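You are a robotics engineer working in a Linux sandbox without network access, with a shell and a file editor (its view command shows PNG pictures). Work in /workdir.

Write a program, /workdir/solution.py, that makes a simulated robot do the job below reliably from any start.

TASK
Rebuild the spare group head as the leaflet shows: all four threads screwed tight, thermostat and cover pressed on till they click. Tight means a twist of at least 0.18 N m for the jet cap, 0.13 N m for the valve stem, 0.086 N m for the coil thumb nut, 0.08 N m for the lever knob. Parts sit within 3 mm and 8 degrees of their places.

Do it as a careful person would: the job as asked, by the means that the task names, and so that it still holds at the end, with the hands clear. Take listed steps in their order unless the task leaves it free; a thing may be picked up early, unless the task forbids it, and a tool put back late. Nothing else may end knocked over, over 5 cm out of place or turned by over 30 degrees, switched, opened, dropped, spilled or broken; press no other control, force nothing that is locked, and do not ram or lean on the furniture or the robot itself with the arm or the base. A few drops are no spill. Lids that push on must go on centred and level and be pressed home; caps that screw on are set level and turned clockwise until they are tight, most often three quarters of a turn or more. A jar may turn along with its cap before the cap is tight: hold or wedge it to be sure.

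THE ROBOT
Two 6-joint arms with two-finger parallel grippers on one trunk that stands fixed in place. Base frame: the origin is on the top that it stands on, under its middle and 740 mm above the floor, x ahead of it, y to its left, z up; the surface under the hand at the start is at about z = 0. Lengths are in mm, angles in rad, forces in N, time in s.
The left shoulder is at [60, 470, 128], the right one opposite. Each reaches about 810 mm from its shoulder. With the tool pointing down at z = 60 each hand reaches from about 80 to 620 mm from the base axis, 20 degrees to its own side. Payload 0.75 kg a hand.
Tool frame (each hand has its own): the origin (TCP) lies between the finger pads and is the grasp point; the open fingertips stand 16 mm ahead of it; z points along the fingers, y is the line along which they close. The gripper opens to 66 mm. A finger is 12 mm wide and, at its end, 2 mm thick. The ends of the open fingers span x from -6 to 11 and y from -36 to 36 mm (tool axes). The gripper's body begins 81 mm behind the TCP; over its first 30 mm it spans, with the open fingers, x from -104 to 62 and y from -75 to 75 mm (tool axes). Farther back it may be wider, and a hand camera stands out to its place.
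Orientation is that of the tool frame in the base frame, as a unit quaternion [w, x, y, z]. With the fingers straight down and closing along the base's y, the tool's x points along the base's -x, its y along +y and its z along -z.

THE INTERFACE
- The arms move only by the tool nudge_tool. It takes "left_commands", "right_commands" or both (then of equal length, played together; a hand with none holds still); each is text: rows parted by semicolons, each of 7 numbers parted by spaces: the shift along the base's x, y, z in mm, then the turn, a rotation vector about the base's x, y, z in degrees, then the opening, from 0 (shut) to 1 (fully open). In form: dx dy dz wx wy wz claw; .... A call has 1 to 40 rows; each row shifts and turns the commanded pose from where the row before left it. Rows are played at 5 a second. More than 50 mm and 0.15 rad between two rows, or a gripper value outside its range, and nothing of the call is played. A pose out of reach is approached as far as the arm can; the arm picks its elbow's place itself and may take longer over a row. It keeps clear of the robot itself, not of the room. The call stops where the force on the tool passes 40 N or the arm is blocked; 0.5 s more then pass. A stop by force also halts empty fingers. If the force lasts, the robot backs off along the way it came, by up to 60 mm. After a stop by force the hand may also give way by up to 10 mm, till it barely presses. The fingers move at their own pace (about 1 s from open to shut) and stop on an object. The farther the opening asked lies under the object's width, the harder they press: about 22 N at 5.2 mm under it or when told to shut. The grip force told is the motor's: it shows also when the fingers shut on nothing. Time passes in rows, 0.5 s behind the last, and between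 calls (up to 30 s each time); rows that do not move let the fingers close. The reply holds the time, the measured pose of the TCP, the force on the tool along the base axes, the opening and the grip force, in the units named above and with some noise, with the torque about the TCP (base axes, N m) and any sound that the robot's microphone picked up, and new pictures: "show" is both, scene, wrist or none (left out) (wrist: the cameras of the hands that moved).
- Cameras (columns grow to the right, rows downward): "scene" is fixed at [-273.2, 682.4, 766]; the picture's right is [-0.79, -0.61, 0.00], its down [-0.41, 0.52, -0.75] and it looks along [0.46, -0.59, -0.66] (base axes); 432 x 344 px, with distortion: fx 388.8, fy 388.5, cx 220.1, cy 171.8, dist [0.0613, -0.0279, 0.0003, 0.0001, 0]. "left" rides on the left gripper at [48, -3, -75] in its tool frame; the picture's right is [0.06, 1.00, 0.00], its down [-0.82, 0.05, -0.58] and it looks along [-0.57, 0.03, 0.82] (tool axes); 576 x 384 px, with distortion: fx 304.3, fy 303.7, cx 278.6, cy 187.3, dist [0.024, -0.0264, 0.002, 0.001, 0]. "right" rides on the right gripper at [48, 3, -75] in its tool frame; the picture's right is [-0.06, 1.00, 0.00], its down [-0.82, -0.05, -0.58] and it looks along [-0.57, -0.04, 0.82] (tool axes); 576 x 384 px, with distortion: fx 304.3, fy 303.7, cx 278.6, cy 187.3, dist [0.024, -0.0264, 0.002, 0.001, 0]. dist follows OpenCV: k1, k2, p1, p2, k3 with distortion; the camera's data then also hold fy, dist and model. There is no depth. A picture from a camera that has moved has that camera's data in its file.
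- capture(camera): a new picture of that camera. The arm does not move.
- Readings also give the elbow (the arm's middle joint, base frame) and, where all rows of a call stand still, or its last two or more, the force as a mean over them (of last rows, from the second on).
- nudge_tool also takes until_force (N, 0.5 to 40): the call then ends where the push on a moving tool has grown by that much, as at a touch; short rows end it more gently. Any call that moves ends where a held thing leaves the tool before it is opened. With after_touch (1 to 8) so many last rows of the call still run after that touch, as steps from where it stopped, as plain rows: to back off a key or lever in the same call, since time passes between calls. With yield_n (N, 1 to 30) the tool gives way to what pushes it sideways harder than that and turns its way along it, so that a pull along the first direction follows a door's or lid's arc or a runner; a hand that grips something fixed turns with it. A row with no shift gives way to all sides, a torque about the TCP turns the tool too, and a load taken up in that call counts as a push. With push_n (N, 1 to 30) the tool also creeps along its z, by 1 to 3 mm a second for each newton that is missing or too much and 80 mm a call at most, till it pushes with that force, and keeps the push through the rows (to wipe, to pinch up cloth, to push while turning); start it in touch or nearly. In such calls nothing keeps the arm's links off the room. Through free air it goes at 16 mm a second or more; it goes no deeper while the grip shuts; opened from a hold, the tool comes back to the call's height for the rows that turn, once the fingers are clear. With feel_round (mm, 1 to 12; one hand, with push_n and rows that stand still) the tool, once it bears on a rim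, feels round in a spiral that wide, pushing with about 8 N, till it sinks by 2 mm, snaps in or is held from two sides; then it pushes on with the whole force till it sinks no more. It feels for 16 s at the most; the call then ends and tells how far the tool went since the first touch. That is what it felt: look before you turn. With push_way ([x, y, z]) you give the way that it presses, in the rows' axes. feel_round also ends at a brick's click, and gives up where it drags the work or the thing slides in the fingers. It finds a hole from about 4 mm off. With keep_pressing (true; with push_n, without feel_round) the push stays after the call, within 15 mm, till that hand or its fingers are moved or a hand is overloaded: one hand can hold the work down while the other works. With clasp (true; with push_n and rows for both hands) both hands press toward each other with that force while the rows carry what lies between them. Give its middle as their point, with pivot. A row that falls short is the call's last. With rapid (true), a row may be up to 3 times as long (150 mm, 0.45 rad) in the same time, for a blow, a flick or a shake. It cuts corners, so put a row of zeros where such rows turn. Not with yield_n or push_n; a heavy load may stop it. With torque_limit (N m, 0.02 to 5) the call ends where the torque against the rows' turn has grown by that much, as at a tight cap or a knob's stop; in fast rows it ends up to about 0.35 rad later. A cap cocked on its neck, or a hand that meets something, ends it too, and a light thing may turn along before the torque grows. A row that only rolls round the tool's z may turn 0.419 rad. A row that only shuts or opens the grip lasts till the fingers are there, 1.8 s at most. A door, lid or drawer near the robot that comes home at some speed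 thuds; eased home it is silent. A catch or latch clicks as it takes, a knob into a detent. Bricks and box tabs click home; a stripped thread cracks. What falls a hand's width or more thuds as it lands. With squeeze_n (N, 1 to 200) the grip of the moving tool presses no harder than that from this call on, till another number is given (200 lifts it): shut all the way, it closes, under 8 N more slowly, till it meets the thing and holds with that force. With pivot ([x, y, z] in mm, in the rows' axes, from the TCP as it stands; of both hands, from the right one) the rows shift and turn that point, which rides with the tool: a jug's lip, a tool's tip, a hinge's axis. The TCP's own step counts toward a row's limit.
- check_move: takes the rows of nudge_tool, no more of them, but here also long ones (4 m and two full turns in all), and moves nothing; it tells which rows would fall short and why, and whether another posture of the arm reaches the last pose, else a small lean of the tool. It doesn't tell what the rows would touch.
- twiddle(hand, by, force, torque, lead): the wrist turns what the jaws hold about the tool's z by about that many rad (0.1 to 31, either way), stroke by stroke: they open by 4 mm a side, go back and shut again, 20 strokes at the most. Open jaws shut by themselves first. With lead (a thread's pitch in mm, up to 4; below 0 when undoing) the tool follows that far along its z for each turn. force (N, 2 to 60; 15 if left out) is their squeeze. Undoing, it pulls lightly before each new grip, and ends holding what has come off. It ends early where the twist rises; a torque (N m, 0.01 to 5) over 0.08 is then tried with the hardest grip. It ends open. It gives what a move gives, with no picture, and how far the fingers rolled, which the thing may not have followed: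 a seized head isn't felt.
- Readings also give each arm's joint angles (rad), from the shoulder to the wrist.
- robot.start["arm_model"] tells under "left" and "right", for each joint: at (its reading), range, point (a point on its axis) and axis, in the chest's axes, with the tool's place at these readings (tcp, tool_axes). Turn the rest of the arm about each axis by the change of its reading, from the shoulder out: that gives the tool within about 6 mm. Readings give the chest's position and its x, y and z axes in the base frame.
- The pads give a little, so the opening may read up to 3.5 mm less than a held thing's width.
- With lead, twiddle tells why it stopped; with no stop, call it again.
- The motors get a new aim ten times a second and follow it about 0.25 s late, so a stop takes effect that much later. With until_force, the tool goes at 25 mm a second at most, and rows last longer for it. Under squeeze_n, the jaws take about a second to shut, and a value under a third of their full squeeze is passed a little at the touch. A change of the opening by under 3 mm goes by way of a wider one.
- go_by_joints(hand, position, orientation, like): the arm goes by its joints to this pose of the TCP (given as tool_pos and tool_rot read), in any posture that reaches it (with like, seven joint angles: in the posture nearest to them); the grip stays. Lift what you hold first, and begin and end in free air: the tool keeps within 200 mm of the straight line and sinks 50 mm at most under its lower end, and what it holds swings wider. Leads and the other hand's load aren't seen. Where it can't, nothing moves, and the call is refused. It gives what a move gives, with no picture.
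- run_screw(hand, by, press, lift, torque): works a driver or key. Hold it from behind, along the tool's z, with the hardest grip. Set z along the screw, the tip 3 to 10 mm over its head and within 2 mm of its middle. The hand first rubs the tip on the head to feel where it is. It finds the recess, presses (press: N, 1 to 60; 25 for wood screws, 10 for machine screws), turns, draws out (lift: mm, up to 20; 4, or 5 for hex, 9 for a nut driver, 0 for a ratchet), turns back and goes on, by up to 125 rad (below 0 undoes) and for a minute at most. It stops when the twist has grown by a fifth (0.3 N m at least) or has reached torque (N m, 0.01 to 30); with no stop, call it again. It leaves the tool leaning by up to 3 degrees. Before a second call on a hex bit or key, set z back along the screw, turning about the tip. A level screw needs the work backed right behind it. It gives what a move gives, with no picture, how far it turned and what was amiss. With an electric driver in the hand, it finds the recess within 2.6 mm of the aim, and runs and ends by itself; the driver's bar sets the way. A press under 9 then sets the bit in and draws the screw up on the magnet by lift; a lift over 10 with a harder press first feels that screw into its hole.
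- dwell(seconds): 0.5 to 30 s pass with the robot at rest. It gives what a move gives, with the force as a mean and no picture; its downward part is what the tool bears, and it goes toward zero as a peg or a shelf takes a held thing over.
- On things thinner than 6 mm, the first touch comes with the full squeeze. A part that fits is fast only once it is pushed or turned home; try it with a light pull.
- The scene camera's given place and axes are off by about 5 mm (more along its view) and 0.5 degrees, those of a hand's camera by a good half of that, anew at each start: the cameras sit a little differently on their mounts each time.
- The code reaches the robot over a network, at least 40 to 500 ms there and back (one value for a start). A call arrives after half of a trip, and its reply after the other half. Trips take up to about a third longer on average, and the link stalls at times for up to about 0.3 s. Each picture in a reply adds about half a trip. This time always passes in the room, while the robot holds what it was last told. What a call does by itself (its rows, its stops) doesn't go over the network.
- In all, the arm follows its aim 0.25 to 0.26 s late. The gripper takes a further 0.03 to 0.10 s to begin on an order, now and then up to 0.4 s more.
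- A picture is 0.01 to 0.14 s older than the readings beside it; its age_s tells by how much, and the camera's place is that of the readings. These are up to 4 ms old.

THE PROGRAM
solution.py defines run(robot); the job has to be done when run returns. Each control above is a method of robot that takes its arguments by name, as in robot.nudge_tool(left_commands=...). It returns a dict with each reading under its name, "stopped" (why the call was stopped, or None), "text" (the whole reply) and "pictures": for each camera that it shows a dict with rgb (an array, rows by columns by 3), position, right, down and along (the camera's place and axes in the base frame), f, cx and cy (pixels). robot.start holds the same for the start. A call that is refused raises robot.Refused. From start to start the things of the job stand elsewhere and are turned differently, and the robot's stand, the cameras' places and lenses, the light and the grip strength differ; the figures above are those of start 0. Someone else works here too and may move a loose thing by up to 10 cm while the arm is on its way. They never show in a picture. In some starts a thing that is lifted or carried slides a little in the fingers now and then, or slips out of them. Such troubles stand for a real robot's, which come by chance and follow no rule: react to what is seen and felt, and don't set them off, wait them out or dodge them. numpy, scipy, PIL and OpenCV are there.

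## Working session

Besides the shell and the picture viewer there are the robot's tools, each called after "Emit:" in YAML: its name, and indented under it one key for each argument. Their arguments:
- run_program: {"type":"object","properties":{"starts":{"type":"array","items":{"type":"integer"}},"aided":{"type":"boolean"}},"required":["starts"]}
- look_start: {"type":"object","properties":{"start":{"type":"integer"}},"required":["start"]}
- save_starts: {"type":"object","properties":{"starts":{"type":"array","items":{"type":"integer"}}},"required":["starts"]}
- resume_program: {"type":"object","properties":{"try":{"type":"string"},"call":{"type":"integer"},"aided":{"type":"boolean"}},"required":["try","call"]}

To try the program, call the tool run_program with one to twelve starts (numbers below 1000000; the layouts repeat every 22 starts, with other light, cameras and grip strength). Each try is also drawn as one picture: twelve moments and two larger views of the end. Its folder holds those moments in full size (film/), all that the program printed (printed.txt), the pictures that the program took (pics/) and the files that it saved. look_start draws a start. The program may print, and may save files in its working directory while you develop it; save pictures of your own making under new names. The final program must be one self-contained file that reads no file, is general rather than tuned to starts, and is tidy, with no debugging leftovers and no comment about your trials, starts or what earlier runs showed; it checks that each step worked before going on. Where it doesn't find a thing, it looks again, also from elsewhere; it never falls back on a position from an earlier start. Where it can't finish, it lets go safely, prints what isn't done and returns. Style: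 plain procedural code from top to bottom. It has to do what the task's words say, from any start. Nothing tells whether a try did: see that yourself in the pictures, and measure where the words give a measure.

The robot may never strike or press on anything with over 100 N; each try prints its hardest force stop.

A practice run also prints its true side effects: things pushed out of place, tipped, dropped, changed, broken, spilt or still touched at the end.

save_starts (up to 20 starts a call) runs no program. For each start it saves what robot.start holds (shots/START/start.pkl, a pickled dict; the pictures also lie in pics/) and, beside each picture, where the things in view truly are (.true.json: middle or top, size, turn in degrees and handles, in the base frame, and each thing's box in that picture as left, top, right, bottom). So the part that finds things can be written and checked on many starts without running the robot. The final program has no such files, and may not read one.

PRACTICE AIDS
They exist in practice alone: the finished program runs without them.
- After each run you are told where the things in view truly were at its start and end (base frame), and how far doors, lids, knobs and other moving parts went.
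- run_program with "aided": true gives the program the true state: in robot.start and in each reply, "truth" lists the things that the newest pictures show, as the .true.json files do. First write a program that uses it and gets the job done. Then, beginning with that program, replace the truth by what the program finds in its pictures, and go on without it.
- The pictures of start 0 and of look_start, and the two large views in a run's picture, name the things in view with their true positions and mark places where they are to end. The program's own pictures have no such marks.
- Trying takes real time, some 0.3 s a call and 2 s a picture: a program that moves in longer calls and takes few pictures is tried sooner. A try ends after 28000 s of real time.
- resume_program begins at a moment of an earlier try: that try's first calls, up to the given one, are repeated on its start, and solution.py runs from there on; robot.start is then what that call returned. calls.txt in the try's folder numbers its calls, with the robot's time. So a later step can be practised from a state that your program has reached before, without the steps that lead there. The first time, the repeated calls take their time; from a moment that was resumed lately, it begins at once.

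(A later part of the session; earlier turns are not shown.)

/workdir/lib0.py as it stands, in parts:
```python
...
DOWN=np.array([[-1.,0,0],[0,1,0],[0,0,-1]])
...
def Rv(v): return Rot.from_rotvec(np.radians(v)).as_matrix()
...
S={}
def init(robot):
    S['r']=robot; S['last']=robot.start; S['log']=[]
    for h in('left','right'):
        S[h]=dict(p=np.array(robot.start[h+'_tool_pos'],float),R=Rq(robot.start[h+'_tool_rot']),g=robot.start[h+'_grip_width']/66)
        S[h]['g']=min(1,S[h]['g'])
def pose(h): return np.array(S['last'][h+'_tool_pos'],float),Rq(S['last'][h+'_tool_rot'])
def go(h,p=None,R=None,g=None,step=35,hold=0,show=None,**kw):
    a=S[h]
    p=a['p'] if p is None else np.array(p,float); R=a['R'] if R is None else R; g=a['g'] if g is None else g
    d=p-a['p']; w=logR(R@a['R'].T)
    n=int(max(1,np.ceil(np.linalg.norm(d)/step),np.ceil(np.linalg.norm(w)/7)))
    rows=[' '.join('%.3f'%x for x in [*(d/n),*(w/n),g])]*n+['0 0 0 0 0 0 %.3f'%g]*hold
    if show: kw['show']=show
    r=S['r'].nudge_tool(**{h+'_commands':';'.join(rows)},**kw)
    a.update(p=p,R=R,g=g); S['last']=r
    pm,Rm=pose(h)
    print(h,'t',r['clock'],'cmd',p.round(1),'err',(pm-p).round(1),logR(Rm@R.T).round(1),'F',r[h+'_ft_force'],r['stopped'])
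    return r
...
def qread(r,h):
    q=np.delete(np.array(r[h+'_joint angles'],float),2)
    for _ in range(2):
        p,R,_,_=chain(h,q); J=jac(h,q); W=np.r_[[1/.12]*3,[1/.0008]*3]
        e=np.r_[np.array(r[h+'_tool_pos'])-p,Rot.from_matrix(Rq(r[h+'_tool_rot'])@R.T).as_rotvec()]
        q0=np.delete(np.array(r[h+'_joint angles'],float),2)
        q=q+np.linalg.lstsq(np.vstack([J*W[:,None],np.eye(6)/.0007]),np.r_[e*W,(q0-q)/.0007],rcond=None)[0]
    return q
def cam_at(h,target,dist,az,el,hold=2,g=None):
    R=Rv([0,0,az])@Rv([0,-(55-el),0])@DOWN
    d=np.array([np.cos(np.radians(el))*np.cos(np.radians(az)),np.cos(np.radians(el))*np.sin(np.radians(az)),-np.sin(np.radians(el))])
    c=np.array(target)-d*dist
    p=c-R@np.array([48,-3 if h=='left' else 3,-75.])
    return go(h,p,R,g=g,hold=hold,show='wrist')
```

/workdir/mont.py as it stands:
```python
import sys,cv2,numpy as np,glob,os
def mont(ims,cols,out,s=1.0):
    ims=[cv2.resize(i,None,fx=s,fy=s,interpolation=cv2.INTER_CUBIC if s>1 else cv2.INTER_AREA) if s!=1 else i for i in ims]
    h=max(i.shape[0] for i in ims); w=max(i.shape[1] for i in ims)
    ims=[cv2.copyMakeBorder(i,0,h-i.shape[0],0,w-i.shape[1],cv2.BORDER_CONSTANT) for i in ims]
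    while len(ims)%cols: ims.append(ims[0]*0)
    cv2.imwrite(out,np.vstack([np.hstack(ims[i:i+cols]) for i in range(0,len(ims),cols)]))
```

Emit:
run_program:
  starts: [2]

```text
start 2: the program ran to its end; ended at 160 s after 134 calls; force stops 0; side effects: none; picture: runs/005_start2/film.png
truly, at the start (base frame, mm): spare group head middle [175.0, 12.0, 50.0], turned -85.0 degrees; red seal middle [12.0, 239.0, 17.0], turned -90.0 degrees; red seal middle [12.0, 187.0, 17.0], turned -90.0 degrees; brass jet middle [12.0, 291.0, 19.0], turned -90.0 degrees; mesh strainer middle [12.0, 343.0, 16.0], turned -90.0 degrees; valve plunger middle [68.0, 291.0, 25.0], turned -90.0 degrees; valve spring middle [68.0, 239.0, 15.0], turned -90.0 degrees; heater cartridge middle [124.0, 343.0, 27.0], turned -90.0 degrees; heater cartridge middle [124.0, 291.0, 27.0], turned -90.0 degrees; temperature probe middle [124.0, 239.0, 28.0], turned -90.0 degrees; solenoid coil middle [190.0, 333.0, 24.0], turned -90.0 degrees; thick washer middle [190.0, 270.0, 17.0], turned -90.0 degrees; chrome jacket middle [217.0, -240.0, 48.0], turned -91.0 degrees; jet cap middle [68.0, 343.0, 23.0], turned -90.0 degrees; valve stem middle [68.0, 187.0, 38.0], turned -90.0 degrees; safety thermostat middle [124.0, 187.0, 18.0], turned -90.0 degrees
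truly, at the end (base frame, mm): spare group head middle [175.0, 12.0, 50.0], turned -85.0 degrees; red seal middle [12.0, 239.0, 17.0], turned -90.0 degrees; red seal middle [12.0, 187.0, 17.0], turned -90.0 degrees; brass jet middle [12.0, 291.0, 19.0], turned -90.0 degrees; mesh strainer middle [12.0, 343.0, 16.0], turned -90.0 degrees; valve plunger middle [68.0, 291.0, 25.0], turned -90.0 degrees; valve spring middle [68.0, 239.0, 15.0], turned -90.0 degrees; heater cartridge middle [124.0, 343.0, 27.0], turned -90.0 degrees; heater cartridge middle [124.0, 291.0, 27.0], turned -90.0 degrees; temperature probe middle [124.0, 239.0, 28.0], turned -90.0 degrees; solenoid coil middle [190.0, 333.0, 24.0], turned -90.0 degrees; thick washer middle [190.0, 270.0, 17.0], turned -90.0 degrees; chrome jacket middle [217.0, -240.0, 48.0], turned -91.0 degrees; jet cap middle [68.0, 343.0, 23.0], turned -90.0 degrees; valve stem middle [68.0, 187.0, 38.0], turned -90.0 degrees; safety thermostat middle [124.0, 187.0, 18.0], turned -90.0 degrees
7  -0.2 -15.1] [ 1.7  1.1 -0.2] F [0.7, -4.5, 1.0] None
left t 131.8 cmd [158.3  51.  145. ] err [ -1.7  -0.5 -14.2] [1.5 1.  0. ] F [1.6, -4.5, 0.1] None
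left t 132.8 cmd [155.   50.8 144.4] err [ -0.3  -0.2 -14.3] [1.5 1.  0.2] F [1.9, -4.5, 0.6] None
left t 134.0 cmd [154.9  47.9 144.8] err [ -0.4   0.4 -14.5] [1.7 0.9 0.3] F [1.4, -3.4, -0.4] None
left t 134.8 cmd [155.8  48.2 148.5] err [ -0.9   0.3 -16. ] [1.9 1.2 0.5] F [0.8, -1.9, -1.1] None
left t 135.8 cmd [155.6  48.9 151.2] err [ -0.6  -0.2 -15.1] [1.9 1.  0.1] F [0.2, -3.5, 0.2] None
left t 137.1 cmd [155.9  50.1 151.3] err [ -1.2  -0.2 -13.7] [1.8 0.9 0.3] F [1.0, -4.2, 0.4] None
left t 137.9 cmd [158.2  50.1 150.6] err [ -0.5   0.2 -12.8] [1.7 1.1 0.4] F [1.4, -2.7, -0.5] None
left t 138.9 cmd [157.4  52.8 146.9] err [ -0.7   0.4 -12.6] [1.6 1.  0.4] F [0.9, -5.1, 0.9] None
left t 140.1 cmd [156.7  52.6 144.4] err [ -0.5   0.2 -10.2] [1.4 1.  0.7] F [0.9, -3.2, 1.3] None
left t 140.8 cmd [154.3  52.1 144.1] err [ -0.3   0.3 -10.1] [1.4 0.9 0.1] F [0.4, -2.4, 0.4] None
left t 141.9 cmd [146.5  53.7 140.5] err [ -0.6   0.3 -11.3] [1.4 0.7 0.1] F [0.1, -3.4, 0.3] None
left t 143.1 cmd [143.1  51.1 138.5] err [-1.1  0.8 -9.3] [1.5 0.8 0.1] F [0.3, -2.6, 0.1] None
left t 143.9 cmd [143.   50.3 137.4] err [-1.   1.2 -8.2] [1.4 0.8 0.1] F [-0.3, -2.2, -0.1] None
left t 144.9 cmd [139.2  48.3 136.4] err [-0.2  1.8 -7.2] [1.3 0.9 0.5] F [0.9, -1.0, 1.0] None
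left t 146.1 cmd [138.   47.6 132.7] err [-0.2  0.4 -3.6] [0.4 0.7 0.6] F [-0.5, -0.5, 0.5] None
left t 146.9 cmd [137.7  45.5 133.9] err [-1.1  2.2 -4.8] [0.7 0.9 0.4] F [-0.1, 0.4, 0.0] None
left t 147.9 cmd [137.3  44.4 132.6] err [-0.8  3.2 -3.4] [0.9 0.8 0.3] F [0.0, 1.2, 0.6] None
left t 149.1 cmd [136.2  43.6 132.5] err [-1.1  1.9 -3.6] [0.4 0.6 0.5] F [1.3, 1.6, 0.3] None
left t 149.9 cmd [135.1  39.2 134.7] err [-1.4  3.6 -3.3] [ 0.7  0.9 -0. ] F [-0.9, 3.3, -1.1] None
left t 150.9 cmd [134.7  38.1 135.9] err [-1.2  2.9 -3.1] [0.6 0.8 0.1] F [-0.8, 1.7, 0.2] None
left t 152.2 cmd [130.3  35.2 136.8] err [-0.6  3.5 -3.4] [0.6 0.6 0.3] F [0.1, 1.2, -0.3] None
left t 153.0 cmd [129.9  34.  137.1] err [-0.9  4.4 -3.8] [0.9 0.6 0.2] F [-0.7, 2.5, -1.3] None
left t 154.0 cmd [125.8  33.3 137.1] err [-0.9  4.  -3.6] [0.8 0.6 0.1] F [-0.7, 1.6, 0.2] None
left t 155.2 cmd [126.3  32.9 133.3] err [-1.1  2.9 -1.6] [ 0.3  0.5 -0.1] F [0.3, 3.4, 0.2] None
left t 160.2 cmd [150. 150. 200.] err [-2.5 -4.9 -8. ] [ 0.8  1.1 -0.2] F [0.8, -2.4, 1.3] None
```

```bash
cd /workdir; python3 -c "import matplotlib; print(matplotlib.__version__)"; cat > plot.py <<'E'
import cv2,numpy as np
def plot(series,w=520,h=300,title='',line=True):
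    im=np.full((h,w,3),255,np.uint8)
    X=np.concatenate([s[0] for s in series]); Y=np.concatenate([s[1] for s in series])
    x0,x1,y0,y1=X.min(),X.max()+1e-9,Y.min(),Y.max()+1e-9
    cols=[(200,0,0),(0,0,220),(0,150,0),(150,0,150),(0,140,200),(0,0,0)]
    if y0<0<y1: cv2.line(im,(50,int(h-20+y0/(y1-y0)*(h-40))),(w,int(h-20+y0/(y1-y0)*(h-40))),(200,200,200))
    for k,(x,y) in enumerate(series):
        P=np.c_[50+(np.array(x)-x0)/(x1-x0)*(w-60),h-20-(np.array(y)-y0)/(y1-y0)*(h-40)].astype(np.int32)
        if line: cv2.polylines(im,[P],False,cols[k%6],1,cv2.LINE_AA)
        for p in P: cv2.circle(im,tuple(map(int,p)),2,cols[k%6],-1)
    for t,p in (('%.3g'%y1,(0,24)),('%.3g'%y0,(0,h-20)),('%.3g'%x0,(45,h-4)),('%.3g'%x1,(w-50,h-4)),(title,(w//2-40,12))): cv2.putText(im,t,p,0,.42,(0,0,0),1,cv2.LINE_AA)
    return im
E
python3 -c "
from lib0 import *
from plot import *
from mont import *
L=pickle.load(open('runs/005_start2/L.pkl','rb'))
M=[l for l in L if l[0]!='fing']
qc=np.array([l[1] for l in M]); qm=np.array([qread(l[2],'left') for l in M])
ims=[]
for j in range(6):
    n=np.arange(len(M))
    ims.append(plot([(n,1e3*(qc[:,j]-qc[0,j])),(n,1e3*(qm[:,j]-qc[0,j])),(n,1e3*(qm[:,j]-qc[:,j]))],800,300,title='j%d'%j))
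mont(ims,2,'v/a.png')
mont([l[2]['pictures']['left']['rgb'][:,:,::-1] for l in L[:4]],2,'v/b.png',1.2)
print([l[2]['left_grip_width'] for l in L[:4]])
"
```

```text
[66.1, 40.0, 20.0, 0.0]Traceback (most recent call last):
  File "<string>", line 1, in <module>
    import matplotlib; print(matplotlib.__version__)
    ^^^^^^^^^^^^^^^^^
ModuleNotFoundError: No module named 'matplotlib'
```

View /workdir/v/a.png

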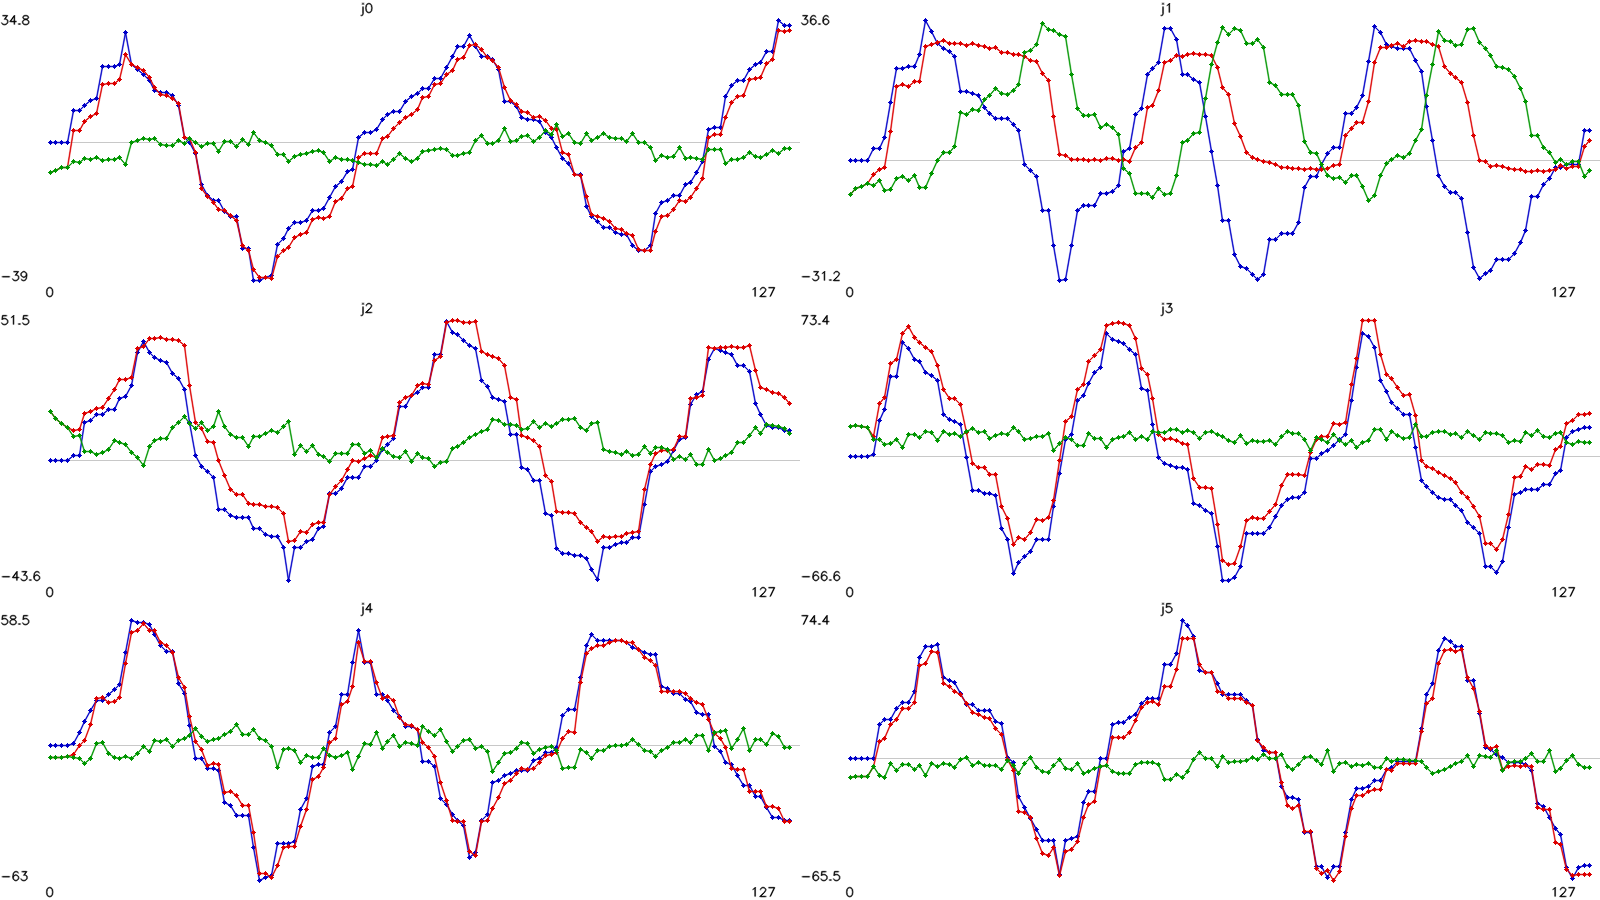

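View /workdir/v/b.png

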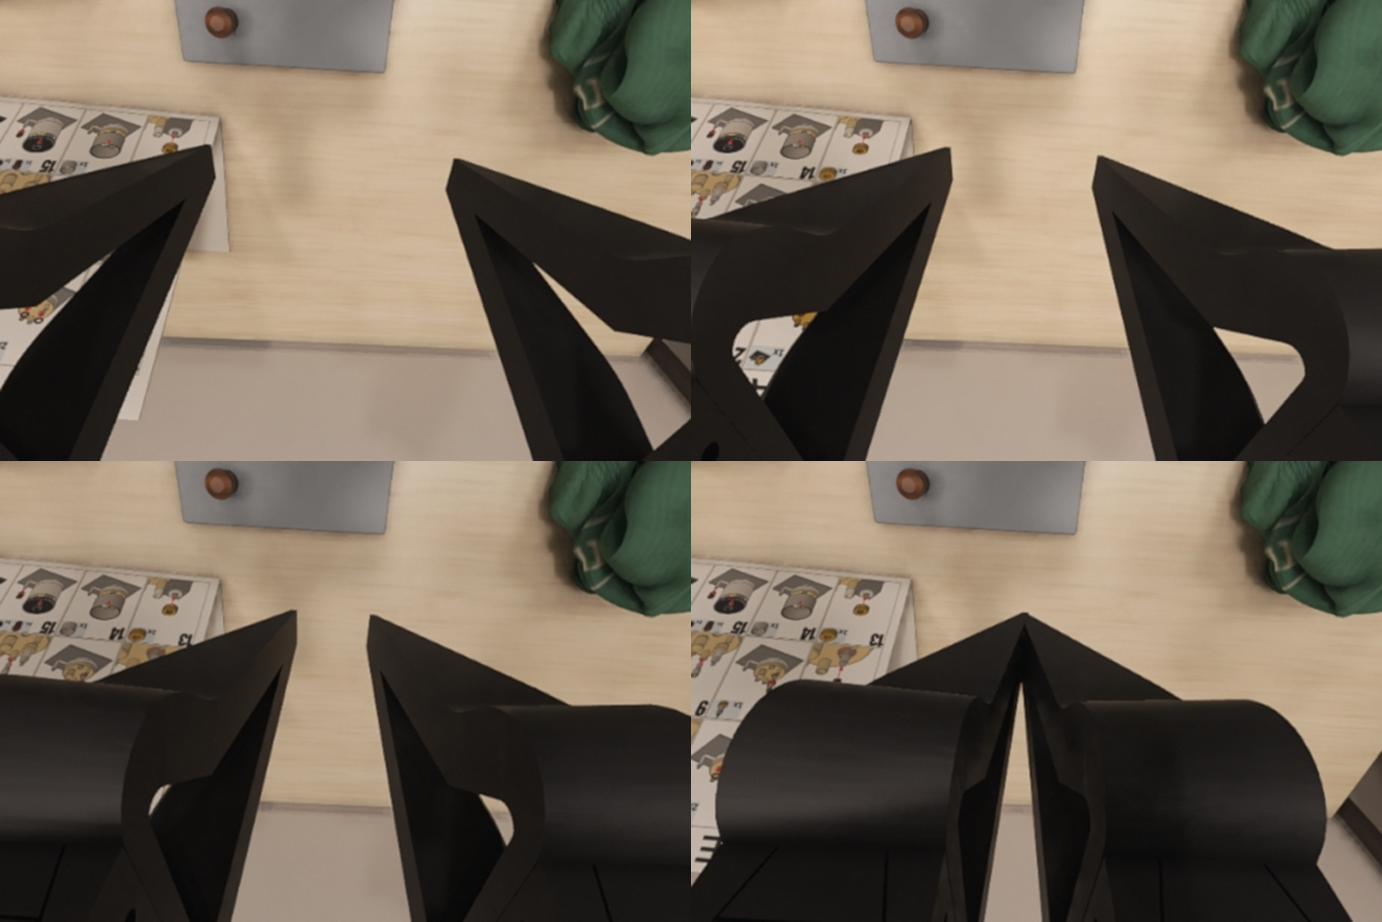

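```bash
cd /workdir
cat > vis0.py <<'E'
import numpy as np, cv2
from scipy.spatial import ConvexHull
from scipy.spatial.transform import Rotation as Rot
def lathe(profile,x=0.,y=0.): return dict(kind='lathe',c=np.array([x,y,0.]),P=np.array(profile,float))
def hull(points):
    V=np.array(points,float); H=ConvexHull(V); E=[]
    for i,(tri,nb) in enumerate(zip(H.simplices,H.neighbors)):
        for k in range(3):
            if nb[k]>i and H.equations[i,:3]@H.equations[nb[k],:3]<.999: E.append([*np.delete(tri,k),i,nb[k]])
    return dict(kind='hull',V=V,planes=H.equations,E=np.array(E))
def box(x0,x1,y0,y1,z0,z1): return hull([(x,y,z) for x in(x0,x1) for y in (y0,y1) for z in (z0,z1)])
def surf(s,A):
    """A: i,j,frac,theta"""
    i,j,t=A[:,0].astype(int),A[:,1].astype(int),A[:,2:3]
    if s['kind']=='hull': return s['V'][i]*(1-t)+s['V'][j]*t
    r,z=(s['P'][i]*(1-t)+s['P'][j]*t).T
    return s['c']+np.c_[r*np.cos(A[:,3]),r*np.sin(A[:,3]),z]
def outline(s,eye,step):
    A=[];T=[];W=[]
    if s['kind']=='hull':
        front=s['planes'][:,:3]@eye+s['planes'][:,3]>0
        for i,j,a,b in s['E']:
            if front[a] or front[b]:
                d=s['V'][j]-s['V'][i]; n=int(min(60,np.linalg.norm(d)/step))+1; t=(np.arange(n)+.5)/n
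                A.append(np.c_[t*0+i,t*0+j,t,t*0]); T.append(np.tile(d/np.linalg.norm(d),(n,1))); W.append(t*0+(.4 if front[a] and front[b] else 1))
    else:
        P=s['P']; e=eye-s['c']; d=np.diff(P,axis=0); ln=np.linalg.norm(d,axis=1); N=np.c_[d[:,1],-d[:,0]]/ln[:,None]
        rho,phi=np.hypot(e[0],e[1]),np.arctan2(e[1],e[0]); k=N[:,1]*e[2]-(N*P[:-1]).sum(1)
        for i in range(1,len(P)-1):
            n=int(np.clip(6.28*P[i,0]/step,8,150)); th=np.arange(n)*2*np.pi/n
            a,b=[N[m,0]*rho*np.cos(th-phi)+k[m]>0 for m in(i-1,i)]
            convex=d[i-1,0]*d[i,1]-d[i-1,1]*d[i,0]>0
            w=np.where(a&b,.4*(N[i-1]@N[i]<.5),(a^b)*convex*1.); th=th[w>0]
            A.append(np.c_[th*0+i,th*0+i,th*0,th]); T.append(np.c_[-np.sin(th),np.cos(th),th*0]); W.append(w[w>0])
        for i in range(len(d)):
            if abs(k[i])<abs(N[i,0])*rho and ln[i]>step*.7:
                n=int(ln[i]/step)+1; t=(np.arange(n)+.5)/n
                for th in phi+np.array([-1,1])*np.arccos(-k[i]/N[i,0]/rho):
                    A.append(np.c_[t*0+i,t*0+i+1,t,t*0+th]); T.append(np.tile(np.array([d[i,0]*np.cos(th),d[i,0]*np.sin(th),d[i,1]])/ln[i],(n,1))); W.append(t*0+1)
    return np.vstack(A),np.vstack(T),np.concatenate(W)
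def hidden(s,eye,X,slack=.8):
    D=eye-X; L=np.linalg.norm(D,axis=1); D=D/L[:,None]
    if s['kind']=='hull':
        a=D@s['planes'][:,:3].T; b=X@s['planes'][:,:3].T+s['planes'][:,3]+.03
        t=-b/np.where(abs(a)<1e-9,1e-9,a)
        return np.where(a<0,t,slack).max(1).clip(slack)<np.minimum(np.where(a>=0,t,1e9).min(1),L)
    O=X-s['c']; out=np.zeros(len(X),bool)
    tt=(-(O[:,:2]*D[:,:2]).sum(1)/((D[:,:2]**2).sum(1)+1e-12)).clip(0,L)
    near=np.linalg.norm(O[:,:2]+tt[:,None]*D[:,:2],axis=1)<s['P'][:,0].max()+.1
    O,D=O[near],D[near]; L=L[near,None]
    r0,z0=s['P'][:-1].T; dr,dz=np.diff(s['P'],axis=0).T
    u=r0*dz+dr*(O[:,2:]-z0); v=dr*D[:,2:]
    a=dz**2*(D[:,:2]**2).sum(1)[:,None]-v*v; b=dz**2*(O[:,:2]*D[:,:2]).sum(1)[:,None]-u*v; c=dz**2*(O[:,:2]**2).sum(1)[:,None]-u*u
    a=np.where(abs(a)<1e-12,1e-12,a); disc=np.where(dz==0,0,b*b-a*c); hit=np.zeros(len(O),bool)
    for sg in(-1,1):
        t=(-b+sg*np.sqrt(disc.clip(0)))/a
        r=np.hypot(O[:,:1]+t*D[:,:1],O[:,1:2]+t*D[:,1:2]); z=O[:,2:]+t*D[:,2:]
        f=((r-r0)*dr+(z-z0)*dz)/(dr*dr+dz*dz)
        hit|=((disc>=0)&(t>slack)&(t<L)&(f>=0)&(f<=1)&(abs(r-r0-f*dr)<.05)).any(1)
    out[near]=hit; return out
def pixel(pic,C):
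    x,y=C[:,0]/C[:,2],C[:,1]/C[:,2]; k1,k2,p1,p2,_=pic['dist']; r=np.minimum(x*x+y*y,2); k=1+k1*r+k2*r*r
    return np.c_[pic['f']*(x*k+2*p1*x*y+p2*(r+2*x*x))+pic['cx'],pic['fy']*(y*k+p1*(r+2*y*y)+2*p2*x*y)+pic['cy']]
def frame(R=np.eye(3),p=(0,0,0)):
    T=np.eye(4); T[:3,:3]=R; T[:3,3]=p; return T
def twist(x): return frame(Rot.from_rotvec(x[3:]).as_matrix(),x[:3])
def apply(T,X): return X@T[:3,:3].T+T[:3,3]
inv=np.linalg.inv
def campose(pic): return frame(np.array([pic['right'],pic['down'],pic['along']]).T,pic['position'])
def gradients(rgb):
    I=rgb.astype(np.float32)@np.array([[.33,.5,.3],[.4,-.5,.3],[.27,0,-.6]],np.float32)
    I=cv2.GaussianBlur(I,(0,0),.6)
    return cv2.Scharr(I,-1,1,0)/32,cv2.Scharr(I,-1,0,1)/32
def sample(G,U): return cv2.remap(G,U[...,0].astype(np.float32),U[...,1].astype(np.float32),cv2.INTER_CUBIC,borderMode=cv2.BORDER_REPLICATE)
def edges(G,U,Nn,R):
    """edge offsets along normals: (offset,strength) arrays"""
    d=np.arange(-R-.5,R+.6,.5); Q=U[:,None]+d[None,:,None]*Nn[:,None]; Tn=np.c_[-Nn[:,1],Nn[:,0]][:,None]
    gx,gy=[sum(sample(g,Q+k*Tn) for k in(-1,0,1))/3 for g in G]
    a=np.linalg.norm(gx*Nn[:,None,:1]+gy*Nn[:,None,1:],axis=2); b=np.linalg.norm(gy*Nn[:,None,:1]-gx*Nn[:,None,1:],axis=2)
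    l,m,r=a[:,:-2],a[:,1:-1],a[:,2:]; pk=(m>l)&(m>=r)
    off=d[1:-1]+.25*(r-l)/np.maximum(2*m-l-r,1e-6)*pk; g=(m-1.5*b[:,1:-1]).clip(0)
    return off,pk*g*g/(g*g+9)
def match(off,st,pred,sig):
    w=st*np.exp(-.5*((off-pred[:,None])/sig)**2); s=w.sum(1)
    return (w*off).sum(1)/(s+1e-9),s/(s+.25)
def draw(pic,U,w=None,s=3):
    im=cv2.resize(pic['rgb'][:,:,::-1],None,fx=s,fy=s,interpolation=cv2.INTER_CUBIC)
    for k,u in enumerate(U):
        c=(0,255,0) if w is None or w[k]>.5 else (255,0,255)
        cv2.circle(im,(int((u[0]+.5)*s*16-8),int((u[1]+.5)*s*16-8)),14,c,-1,cv2.LINE_AA,4)
    return im
E
cat > meas.py <<'E'
# offline bundle: free cameras + dimensions
from vis0 import *
from mont import mont
import pickle
from scipy.optimize import least_squares
def fmask(pic,width):
    g=pic['rgb'].astype(float).mean(2); m=np.zeros(g.shape,np.uint8)
    k=(66-width)/66*104
    cv2.fillPoly(m,[np.array([(-200,205),(0+k*2.2,145),(185+k,105),(194+k,160),(105+k*1.6,384),(-200,384)],np.int32),np.array([(776,230),(576-k*2.2,160),(366-k,112),(362-k,160),(440-k*1.5,384),(776,384)],np.int32)],1)
    return m
def collect(pic,T,shapes,mask,step):
    eye=inv(T)[:3,3]; out=[]
    for k,s in enumerate(shapes):
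        if s.get('skip'): continue
        A,Tn,W=outline(s,eye,step); X=surf(s,A); C=apply(T,X); ok=C[:,2]>30; U=pixel(pic,C)
        ok&=(U[:,0]>4)&(U[:,0]<571)&(U[:,1]>4)&(U[:,1]<379)
        ok[ok]&=mask[U[ok,1].astype(int),U[ok,0].astype(int)]==0
        for o in shapes: ok[ok]&=~hidden(o,eye,X[ok])
        if ok.any():
            t=pixel(pic,apply(T,X[ok]+.05*Tn[ok]))-U[ok]; t/=np.linalg.norm(t,axis=1)[:,None]
            out.append((k,A[ok],U[ok],np.c_[-t[:,1],t[:,0]],W[ok]))
    return out
def bundle(pics,Ts,model,par,free,sigs,step=1.5,psig=1.0):
    par=dict(par); Gs=[gradients(p['rgb']) for p in pics]; n=len(pics); p0=dict(par)
    for sig,dims in sigs:
        fr=free if dims else []
        base=model(par); pert=[model({**par,f:par[f]+.01}) for f in fr]
        H=np.eye(6*n+len(fr))*1e-4; b=np.zeros(len(H)); dbg=[]
        for j,f in enumerate(fr): H[6*n+j,6*n+j]+=1/psig**2; b[6*n+j]+=(p0[f]-par[f])/psig**2
        for i,pic in enumerate(pics):
            c=collect(pic,Ts[i],base,pic['mask'],step)
            X=np.vstack([surf(base[k],A) for k,A,*_ in c]); U,N,W=[np.concatenate([x[m] for x in c]) for m in(2,3,4)]
            off,st=edges(Gs[i],U,N,np.ceil(3*sig)); d,w=match(off,st,np.zeros(len(U)),sig)
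            J=[((pixel(pic,apply(twist(e*1e-4)@Ts[i],X))-U)*N).sum(1)/1e-4 for e in np.eye(6)]
            J+=[((pixel(pic,apply(Ts[i],np.vstack([surf(m[k],A) for k,A,*_ in c])))-U)*N).sum(1)/.01 for m in pert]
            J=np.array(J).T; idx=np.r_[6*i:6*i+6,6*n:len(H)]
            H[np.ix_(idx,idx)]+=J.T@(J*(w*W)[:,None]); b[idx]+=J.T@(w*W*d); dbg.append((U,w,d))
        x=np.linalg.solve(H,b)
        for i in range(n): Ts[i]=twist(x[6*i:6*i+6])@Ts[i]
        for j,f in enumerate(fr): par[f]+=x[6*n+j]
    return par,dbg
def tube(x,y,ro,ri,z0,z1,deep,c=.6): return lathe([(0,z0),(ro,z0),(ro,z1-c*.5),(ro-c*.5,z1),(ri+c,z1),(ri,z1-c),(ri,z1-deep),(0,z1-deep)],x,y)
E
cat > mhead.py <<'E'
from meas import *
par=dict(px=-80,pz=8,R=54.5,zd=62,zc=50,Rc=58,zb=28,hx=16,hy=38,hz=84,hro=7.5,hri=5,jx=29,jz=74,jro=8,jri=4,vx=-27,vz=74,vro=8,vri=5.7,qx=-16,qy=-38,qz=84,qro=6,qri=3.5,tx=16,ty=-38,tz=68,tro=10.5,tri=8.5,sx=100,sz=99,sr=4,cz=87,cr=7.5,lr=5)
def tb(x,y,ro,ri,z0,z1,deep): return lathe([(0,z0),(ro,z0),(ro,z1),(ri,z1),(ri,z1-deep),(0,z1-deep)],x,y)
def model(p):
    g=type('o',(),p)
    return [box(g.px,g.px+194,-72,72,0,g.pz),
     lathe([(0,g.zb),(g.Rc,g.zb),(g.Rc,g.zc),(g.R,g.zc),(g.R,g.zd-1.5),(g.R-1.5,g.zd),(0,g.zd)]),
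     tb(-g.hx,g.hy,g.hro,g.hri,g.zd,g.hz,20),tb(g.hx,g.hy,g.hro,g.hri,g.zd,g.hz,20),tb(g.jx,0,g.jro,g.jri,g.zd,g.jz,11),tb(g.vx,0,g.vro,g.vri,g.zd,g.vz,11),
     tb(g.qx,g.qy,g.qro,g.qri,g.zd,g.qz,20),tb(g.tx,g.ty,g.tro,g.tri,g.zd,g.tz,5),
     lathe([(0,45),(g.lr,45),(g.lr,g.cz-2),(g.cr,g.cz-2),(g.cr,g.cz),(g.sr,g.cz),(g.sr,g.sz-1),(g.sr-1,g.sz),(0,g.sz)],g.sx,0)]
if __name__=='__main__':
    L=pickle.load(open('runs/004_start0/L.pkl','rb'))
    ids=[11,12,13,14,15,16,17,18]
    pics=[L[i]['pictures']['left'] for i in ids]
    Hd=frame(Rot.from_rotvec([0,0,-np.pi/2]).as_matrix(),[143,22,0]); Ts=[]
    for p in pics:
        p['mask']=fmask(p,66); C=campose(p); C[:3,:3]=Rot.from_rotvec(np.radians([-.5,1.45,1.7])).as_matrix()@C[:3,:3]; C[:3,3]+=[-1,2.5,4]; Ts.append(inv(C)@Hd)
    par,dbg=bundle(pics,Ts,model,par,list(par),[(5,0)]*3+[(3,0)]*3+[(2,0)]*3+[(1.5,1)]*4+[(1,1)]*6)
    print({k:round(float(v),2) for k,v in par.items()})
    for p,T,(U,w,d) in zip(pics,Ts,dbg):
        C=Hd@inv(T); print((C[:3,3]-p['position']).round(1),np.degrees(Rot.from_matrix(C[:3,:3]@campose(p)[:3,:3].T).as_rotvec()).round(2),len(U),w.mean().round(2),np.sqrt((w*d*d).sum()/w.sum()).round(2))
    mont([draw(pics[i],*dbg[i][:2])[::-1,::-1][50:1100,480:1280] for i in (2,4)],2,'v/a.png')
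E
time python3 mhead.py
```

```text
{'px': -78.09, 'pz': 10.54, 'R': 55.11, 'zd': 63.59, 'zc': 51.31, 'Rc': 58.74, 'zb': 31.77, 'hx': 16.04, 'hy': 37.98, 'hz': 85.55, 'hro': 7.86, 'hri': 5.7, 'jx': 29.48, 'jz': 75.26, 'jro': 8.75, 'jri': 4.42, 'vx': -25.82, 'vz': 75.06, 'vro': 8.74, 'vri': 6.51, 'qx': -15.64, 'qy': -38.14, 'qz': 85.6, 'qro': 6.39, 'qri': 4.07, 'tx': 16.97, 'ty': -37.15, 'tz': 68.35, 'tro': 10.08, 'tri': 8.97, 'sx': 101.43, 'sz': 100.87, 'sr': 3.84, 'cz': 90.27, 'cr': 7.26, 'lr': 3.71}
[1.3 0.  7. ] [-0.34  1.75  1.51] 1079 0.71 0.48
[-0.8  0.4  4.8] [-0.76  1.38  1.72] 964 0.7 0.48
[-1.2  0.9  3.9] [-0.75  1.5   1.6 ] 1202 0.67 0.52
[-0.1  1.7  3.9] [-0.92  1.4   1.47] 1136 0.71 0.45
[-1.   1.3  2.8] [-1.03  1.64  1.66] 998 0.68 0.57
[-0.7  1.   3.1] [-1.02  1.55  1.71] 1007 0.66 0.52
[-0.7  2.6  2.2] [-1.02  1.67  1.63] 1110 0.72 0.46
[0.5 3.3 3.5] [-0.87  1.58  1.81] 1021 0.69 0.59
real	0m13.622s
user	0m19.608s
sys	0m0.340s
```

View /workdir/v/a.png

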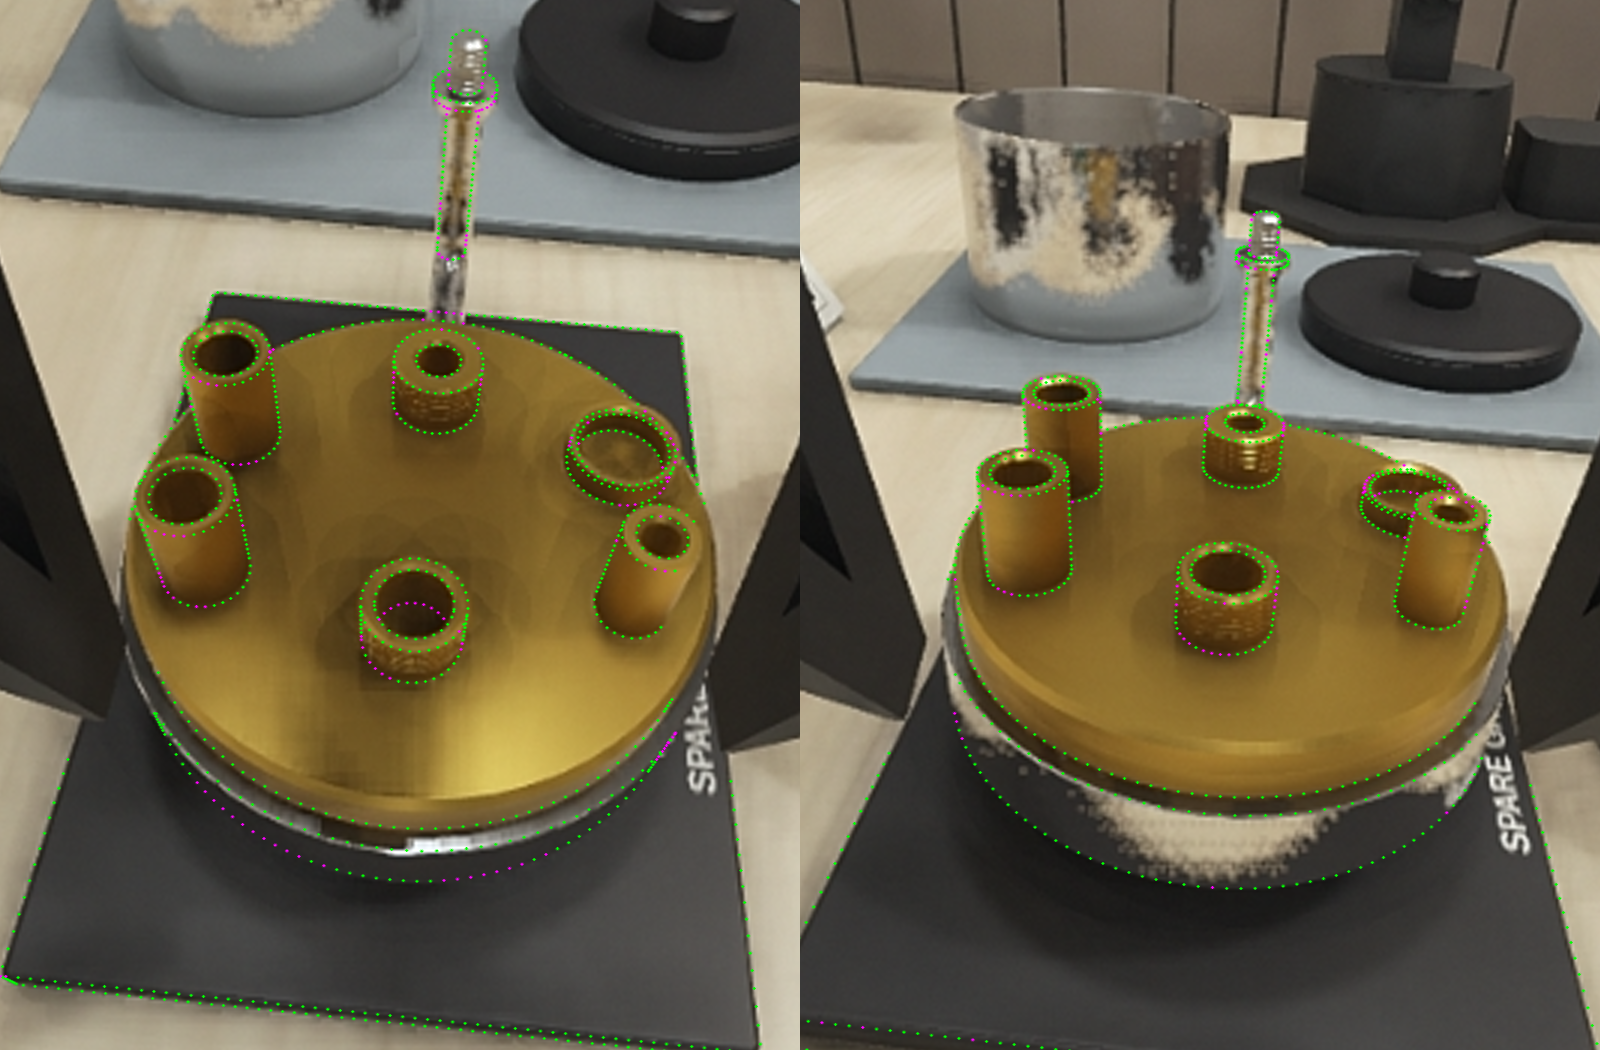

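```bash
cd /workdir; python3 -c "
from mont import *
import pickle
L=pickle.load(open('runs/004_start0/L.pkl','rb'))
ims=[list(r['pictures'].values())[0]['rgb'][::-1,::-1,::-1].copy() for r in L]
def c(i,u,v,r=40):
    u=int((u%806)/1.4); v=int((v%538)/1.4); im=cv2.copyMakeBorder(ims[i],50,50,50,50,0); return im[v+50-r:v+50+r,u+50-r:u+50+r]
T=[c(3,890,945),c(3,1025,952),c(3,1162,968),c(3,1184,840),c(3,1305,822,48),c(2,455,842),c(2,333,828),c(2,355,730),c(3,1196,728),c(3,1301,748),c(3,1160,665),c(3,1259,673),c(3,1264,590),c(2,388,655),c(7,900,380),c(11,945,1410),c(11,840,1392),c(11,880,1510,50),c(9,1155,938),c(9,1305,953)]
mont([cv2.resize(t,(320,320),interpolation=cv2.INTER_CUBIC) for t in T],5,'v/a.png')
"
```

```text
(no output)
```

View /workdir/v/a.png

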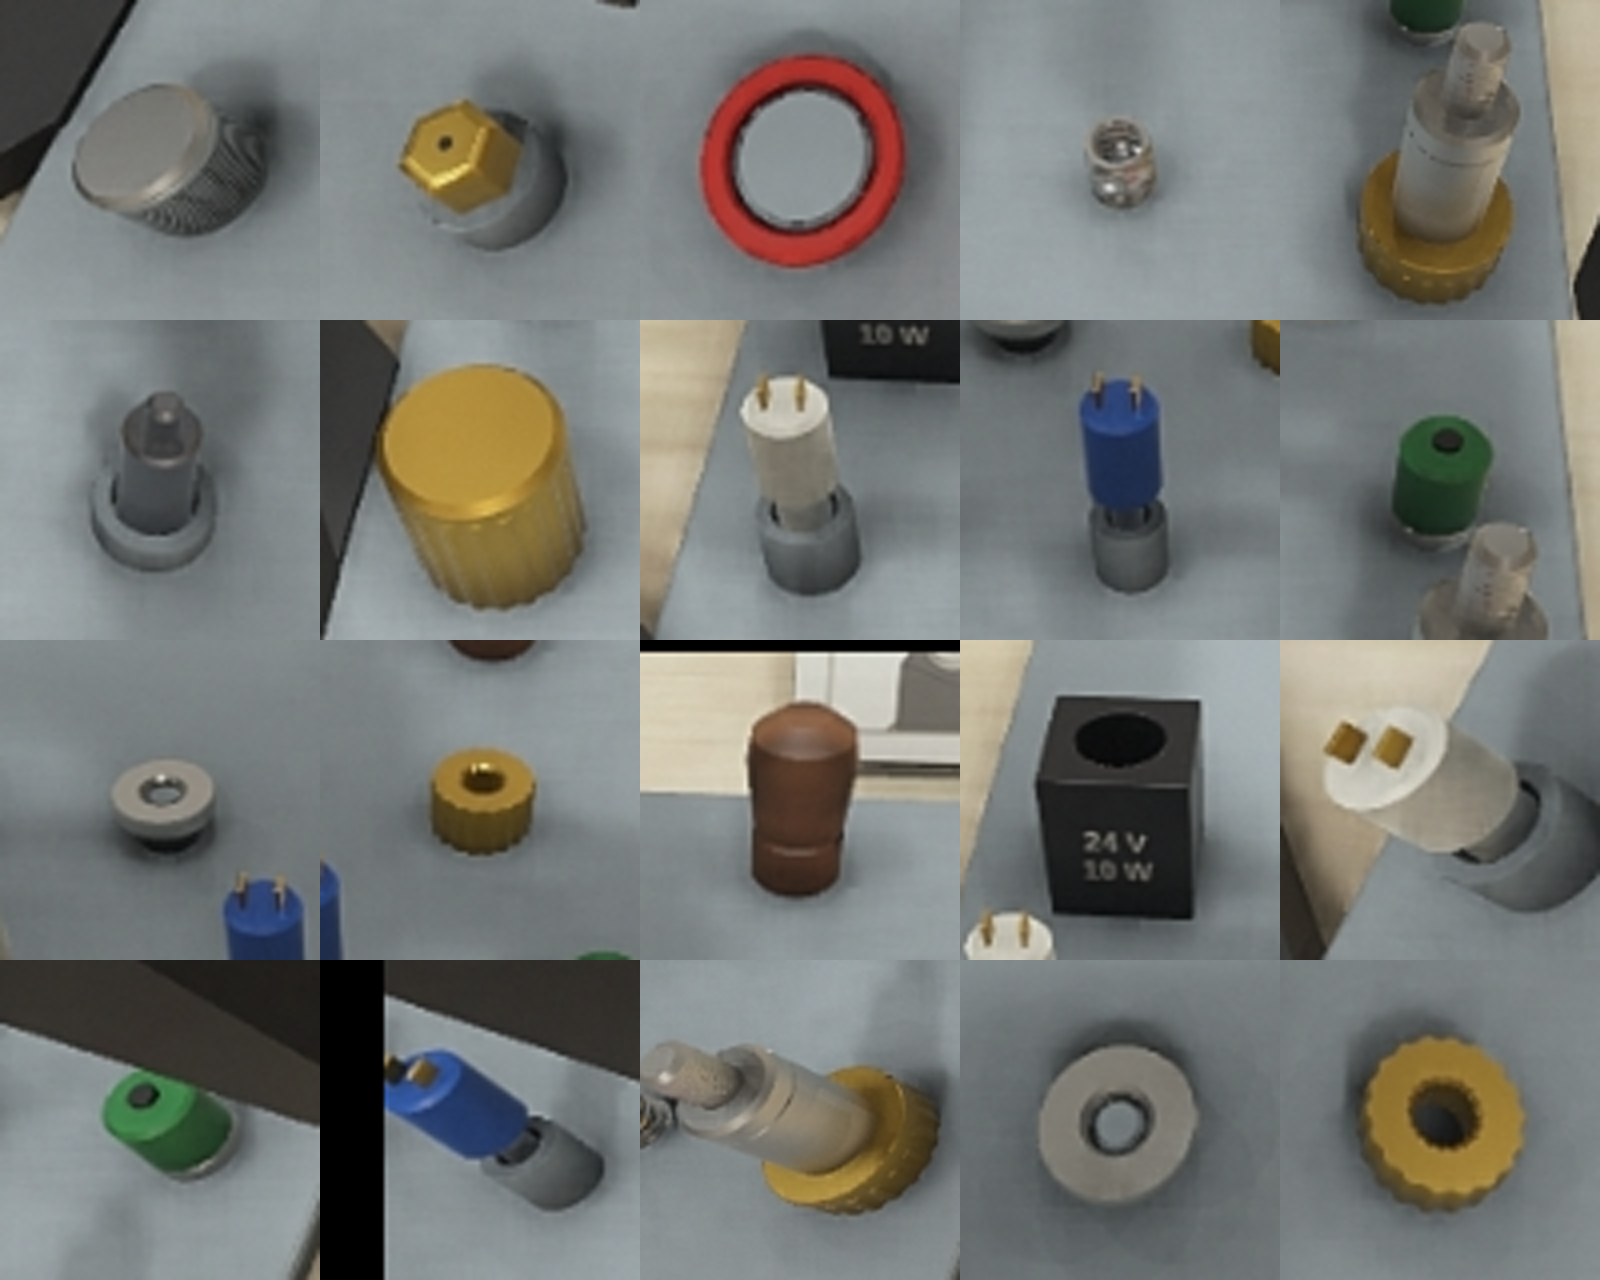

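```bash
cd /workdir; sed -i "s/^    print(h,'t'/    print(file=open('log.txt','a'),*(h,'t'/; s/r\[h+'_ft_force'\],r\['stopped'\])$/r[h+'_ft_force'],r['stopped']))/" lib0.py; cat lib0.py - > solution.py <<'E'
def run(robot):
    init(robot)
    L=[]
    def rec(r,tag): L.append((tag,r))
    h='left'
    go(h,[200,280,220],DOWN)
    for t,d,az,el in (([12,300,45],150,0,30),([12,215,45],150,0,30),([68,300,55],150,0,30),([124,300,55],150,0,30),([190,270,50],150,0,25),([250,230,55],150,0,25)):
        rec(cam_at(h,t,d,az,el),'mat')
    go(h,[200,280,180],DOWN)
    for t,d,az,el in (([240,210,40],150,-60,35),([190,290,40],150,-45,55),([124,220,50],160,-90,55),([40,220,60],160,-90,55),([40,310,50],160,-90,65),([124,310,50],160,-90,65),([124,290,50],160,-160,55),([68,230,60],160,-180,40),([30,300,50],160,-180,50)):
        rec(cam_at(h,t,d,az,el),'mat')
    go(h,[120,200,200],Rv([0,0,-90])@DOWN)
    H=[143,22,70]
    for az,el,d in ((-90,55,130),(-60,50,140),(-120,50,140),(-90,25,150),(-30,35,150),(-150,35,150),(-90,55,300),(-90,80,220)):
        rec(cam_at(h,H,d,az,el),'head')
    go(h,[200,0,260],Rv([0,0,-90])@DOWN,g=.5)
    go('right',[250,-300,260],Rv([0,0,90])@DOWN)
    rec(cam_at('right',[200,0,265],170,90,5),'fing')
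    go(h,R=Rv([0,0,-45])@DOWN,hold=2); rec(go('right',show='wrist'),'fing')
    go(h,R=DOWN,hold=2); rec(go('right',show='wrist'),'fing')
    go(h,g=0,hold=4); rec(go('right',show='wrist'),'fing')
    go(h,R=Rv([0,0,-90])@DOWN,hold=2); rec(go('right',show='wrist'),'fing')
    go(h,[200,300,260])
    for t,az,el,d in ((H,90,55,200),([143,-78,90],90,55,140),([143,-78,90],50,40,140),([143,-78,90],130,40,140),([220,-245,70],45,45,210),([62,-231,30],0,50,170),([62,-231,30],150,45,170)):
        go('right',S['right']['p']*[1,1,0]+[0,0,190])
        rec(cam_at('right',t,d,az,el),'right')
    pickle.dump(L,open('L.pkl','wb'))
E
```

```text
(no output)
```

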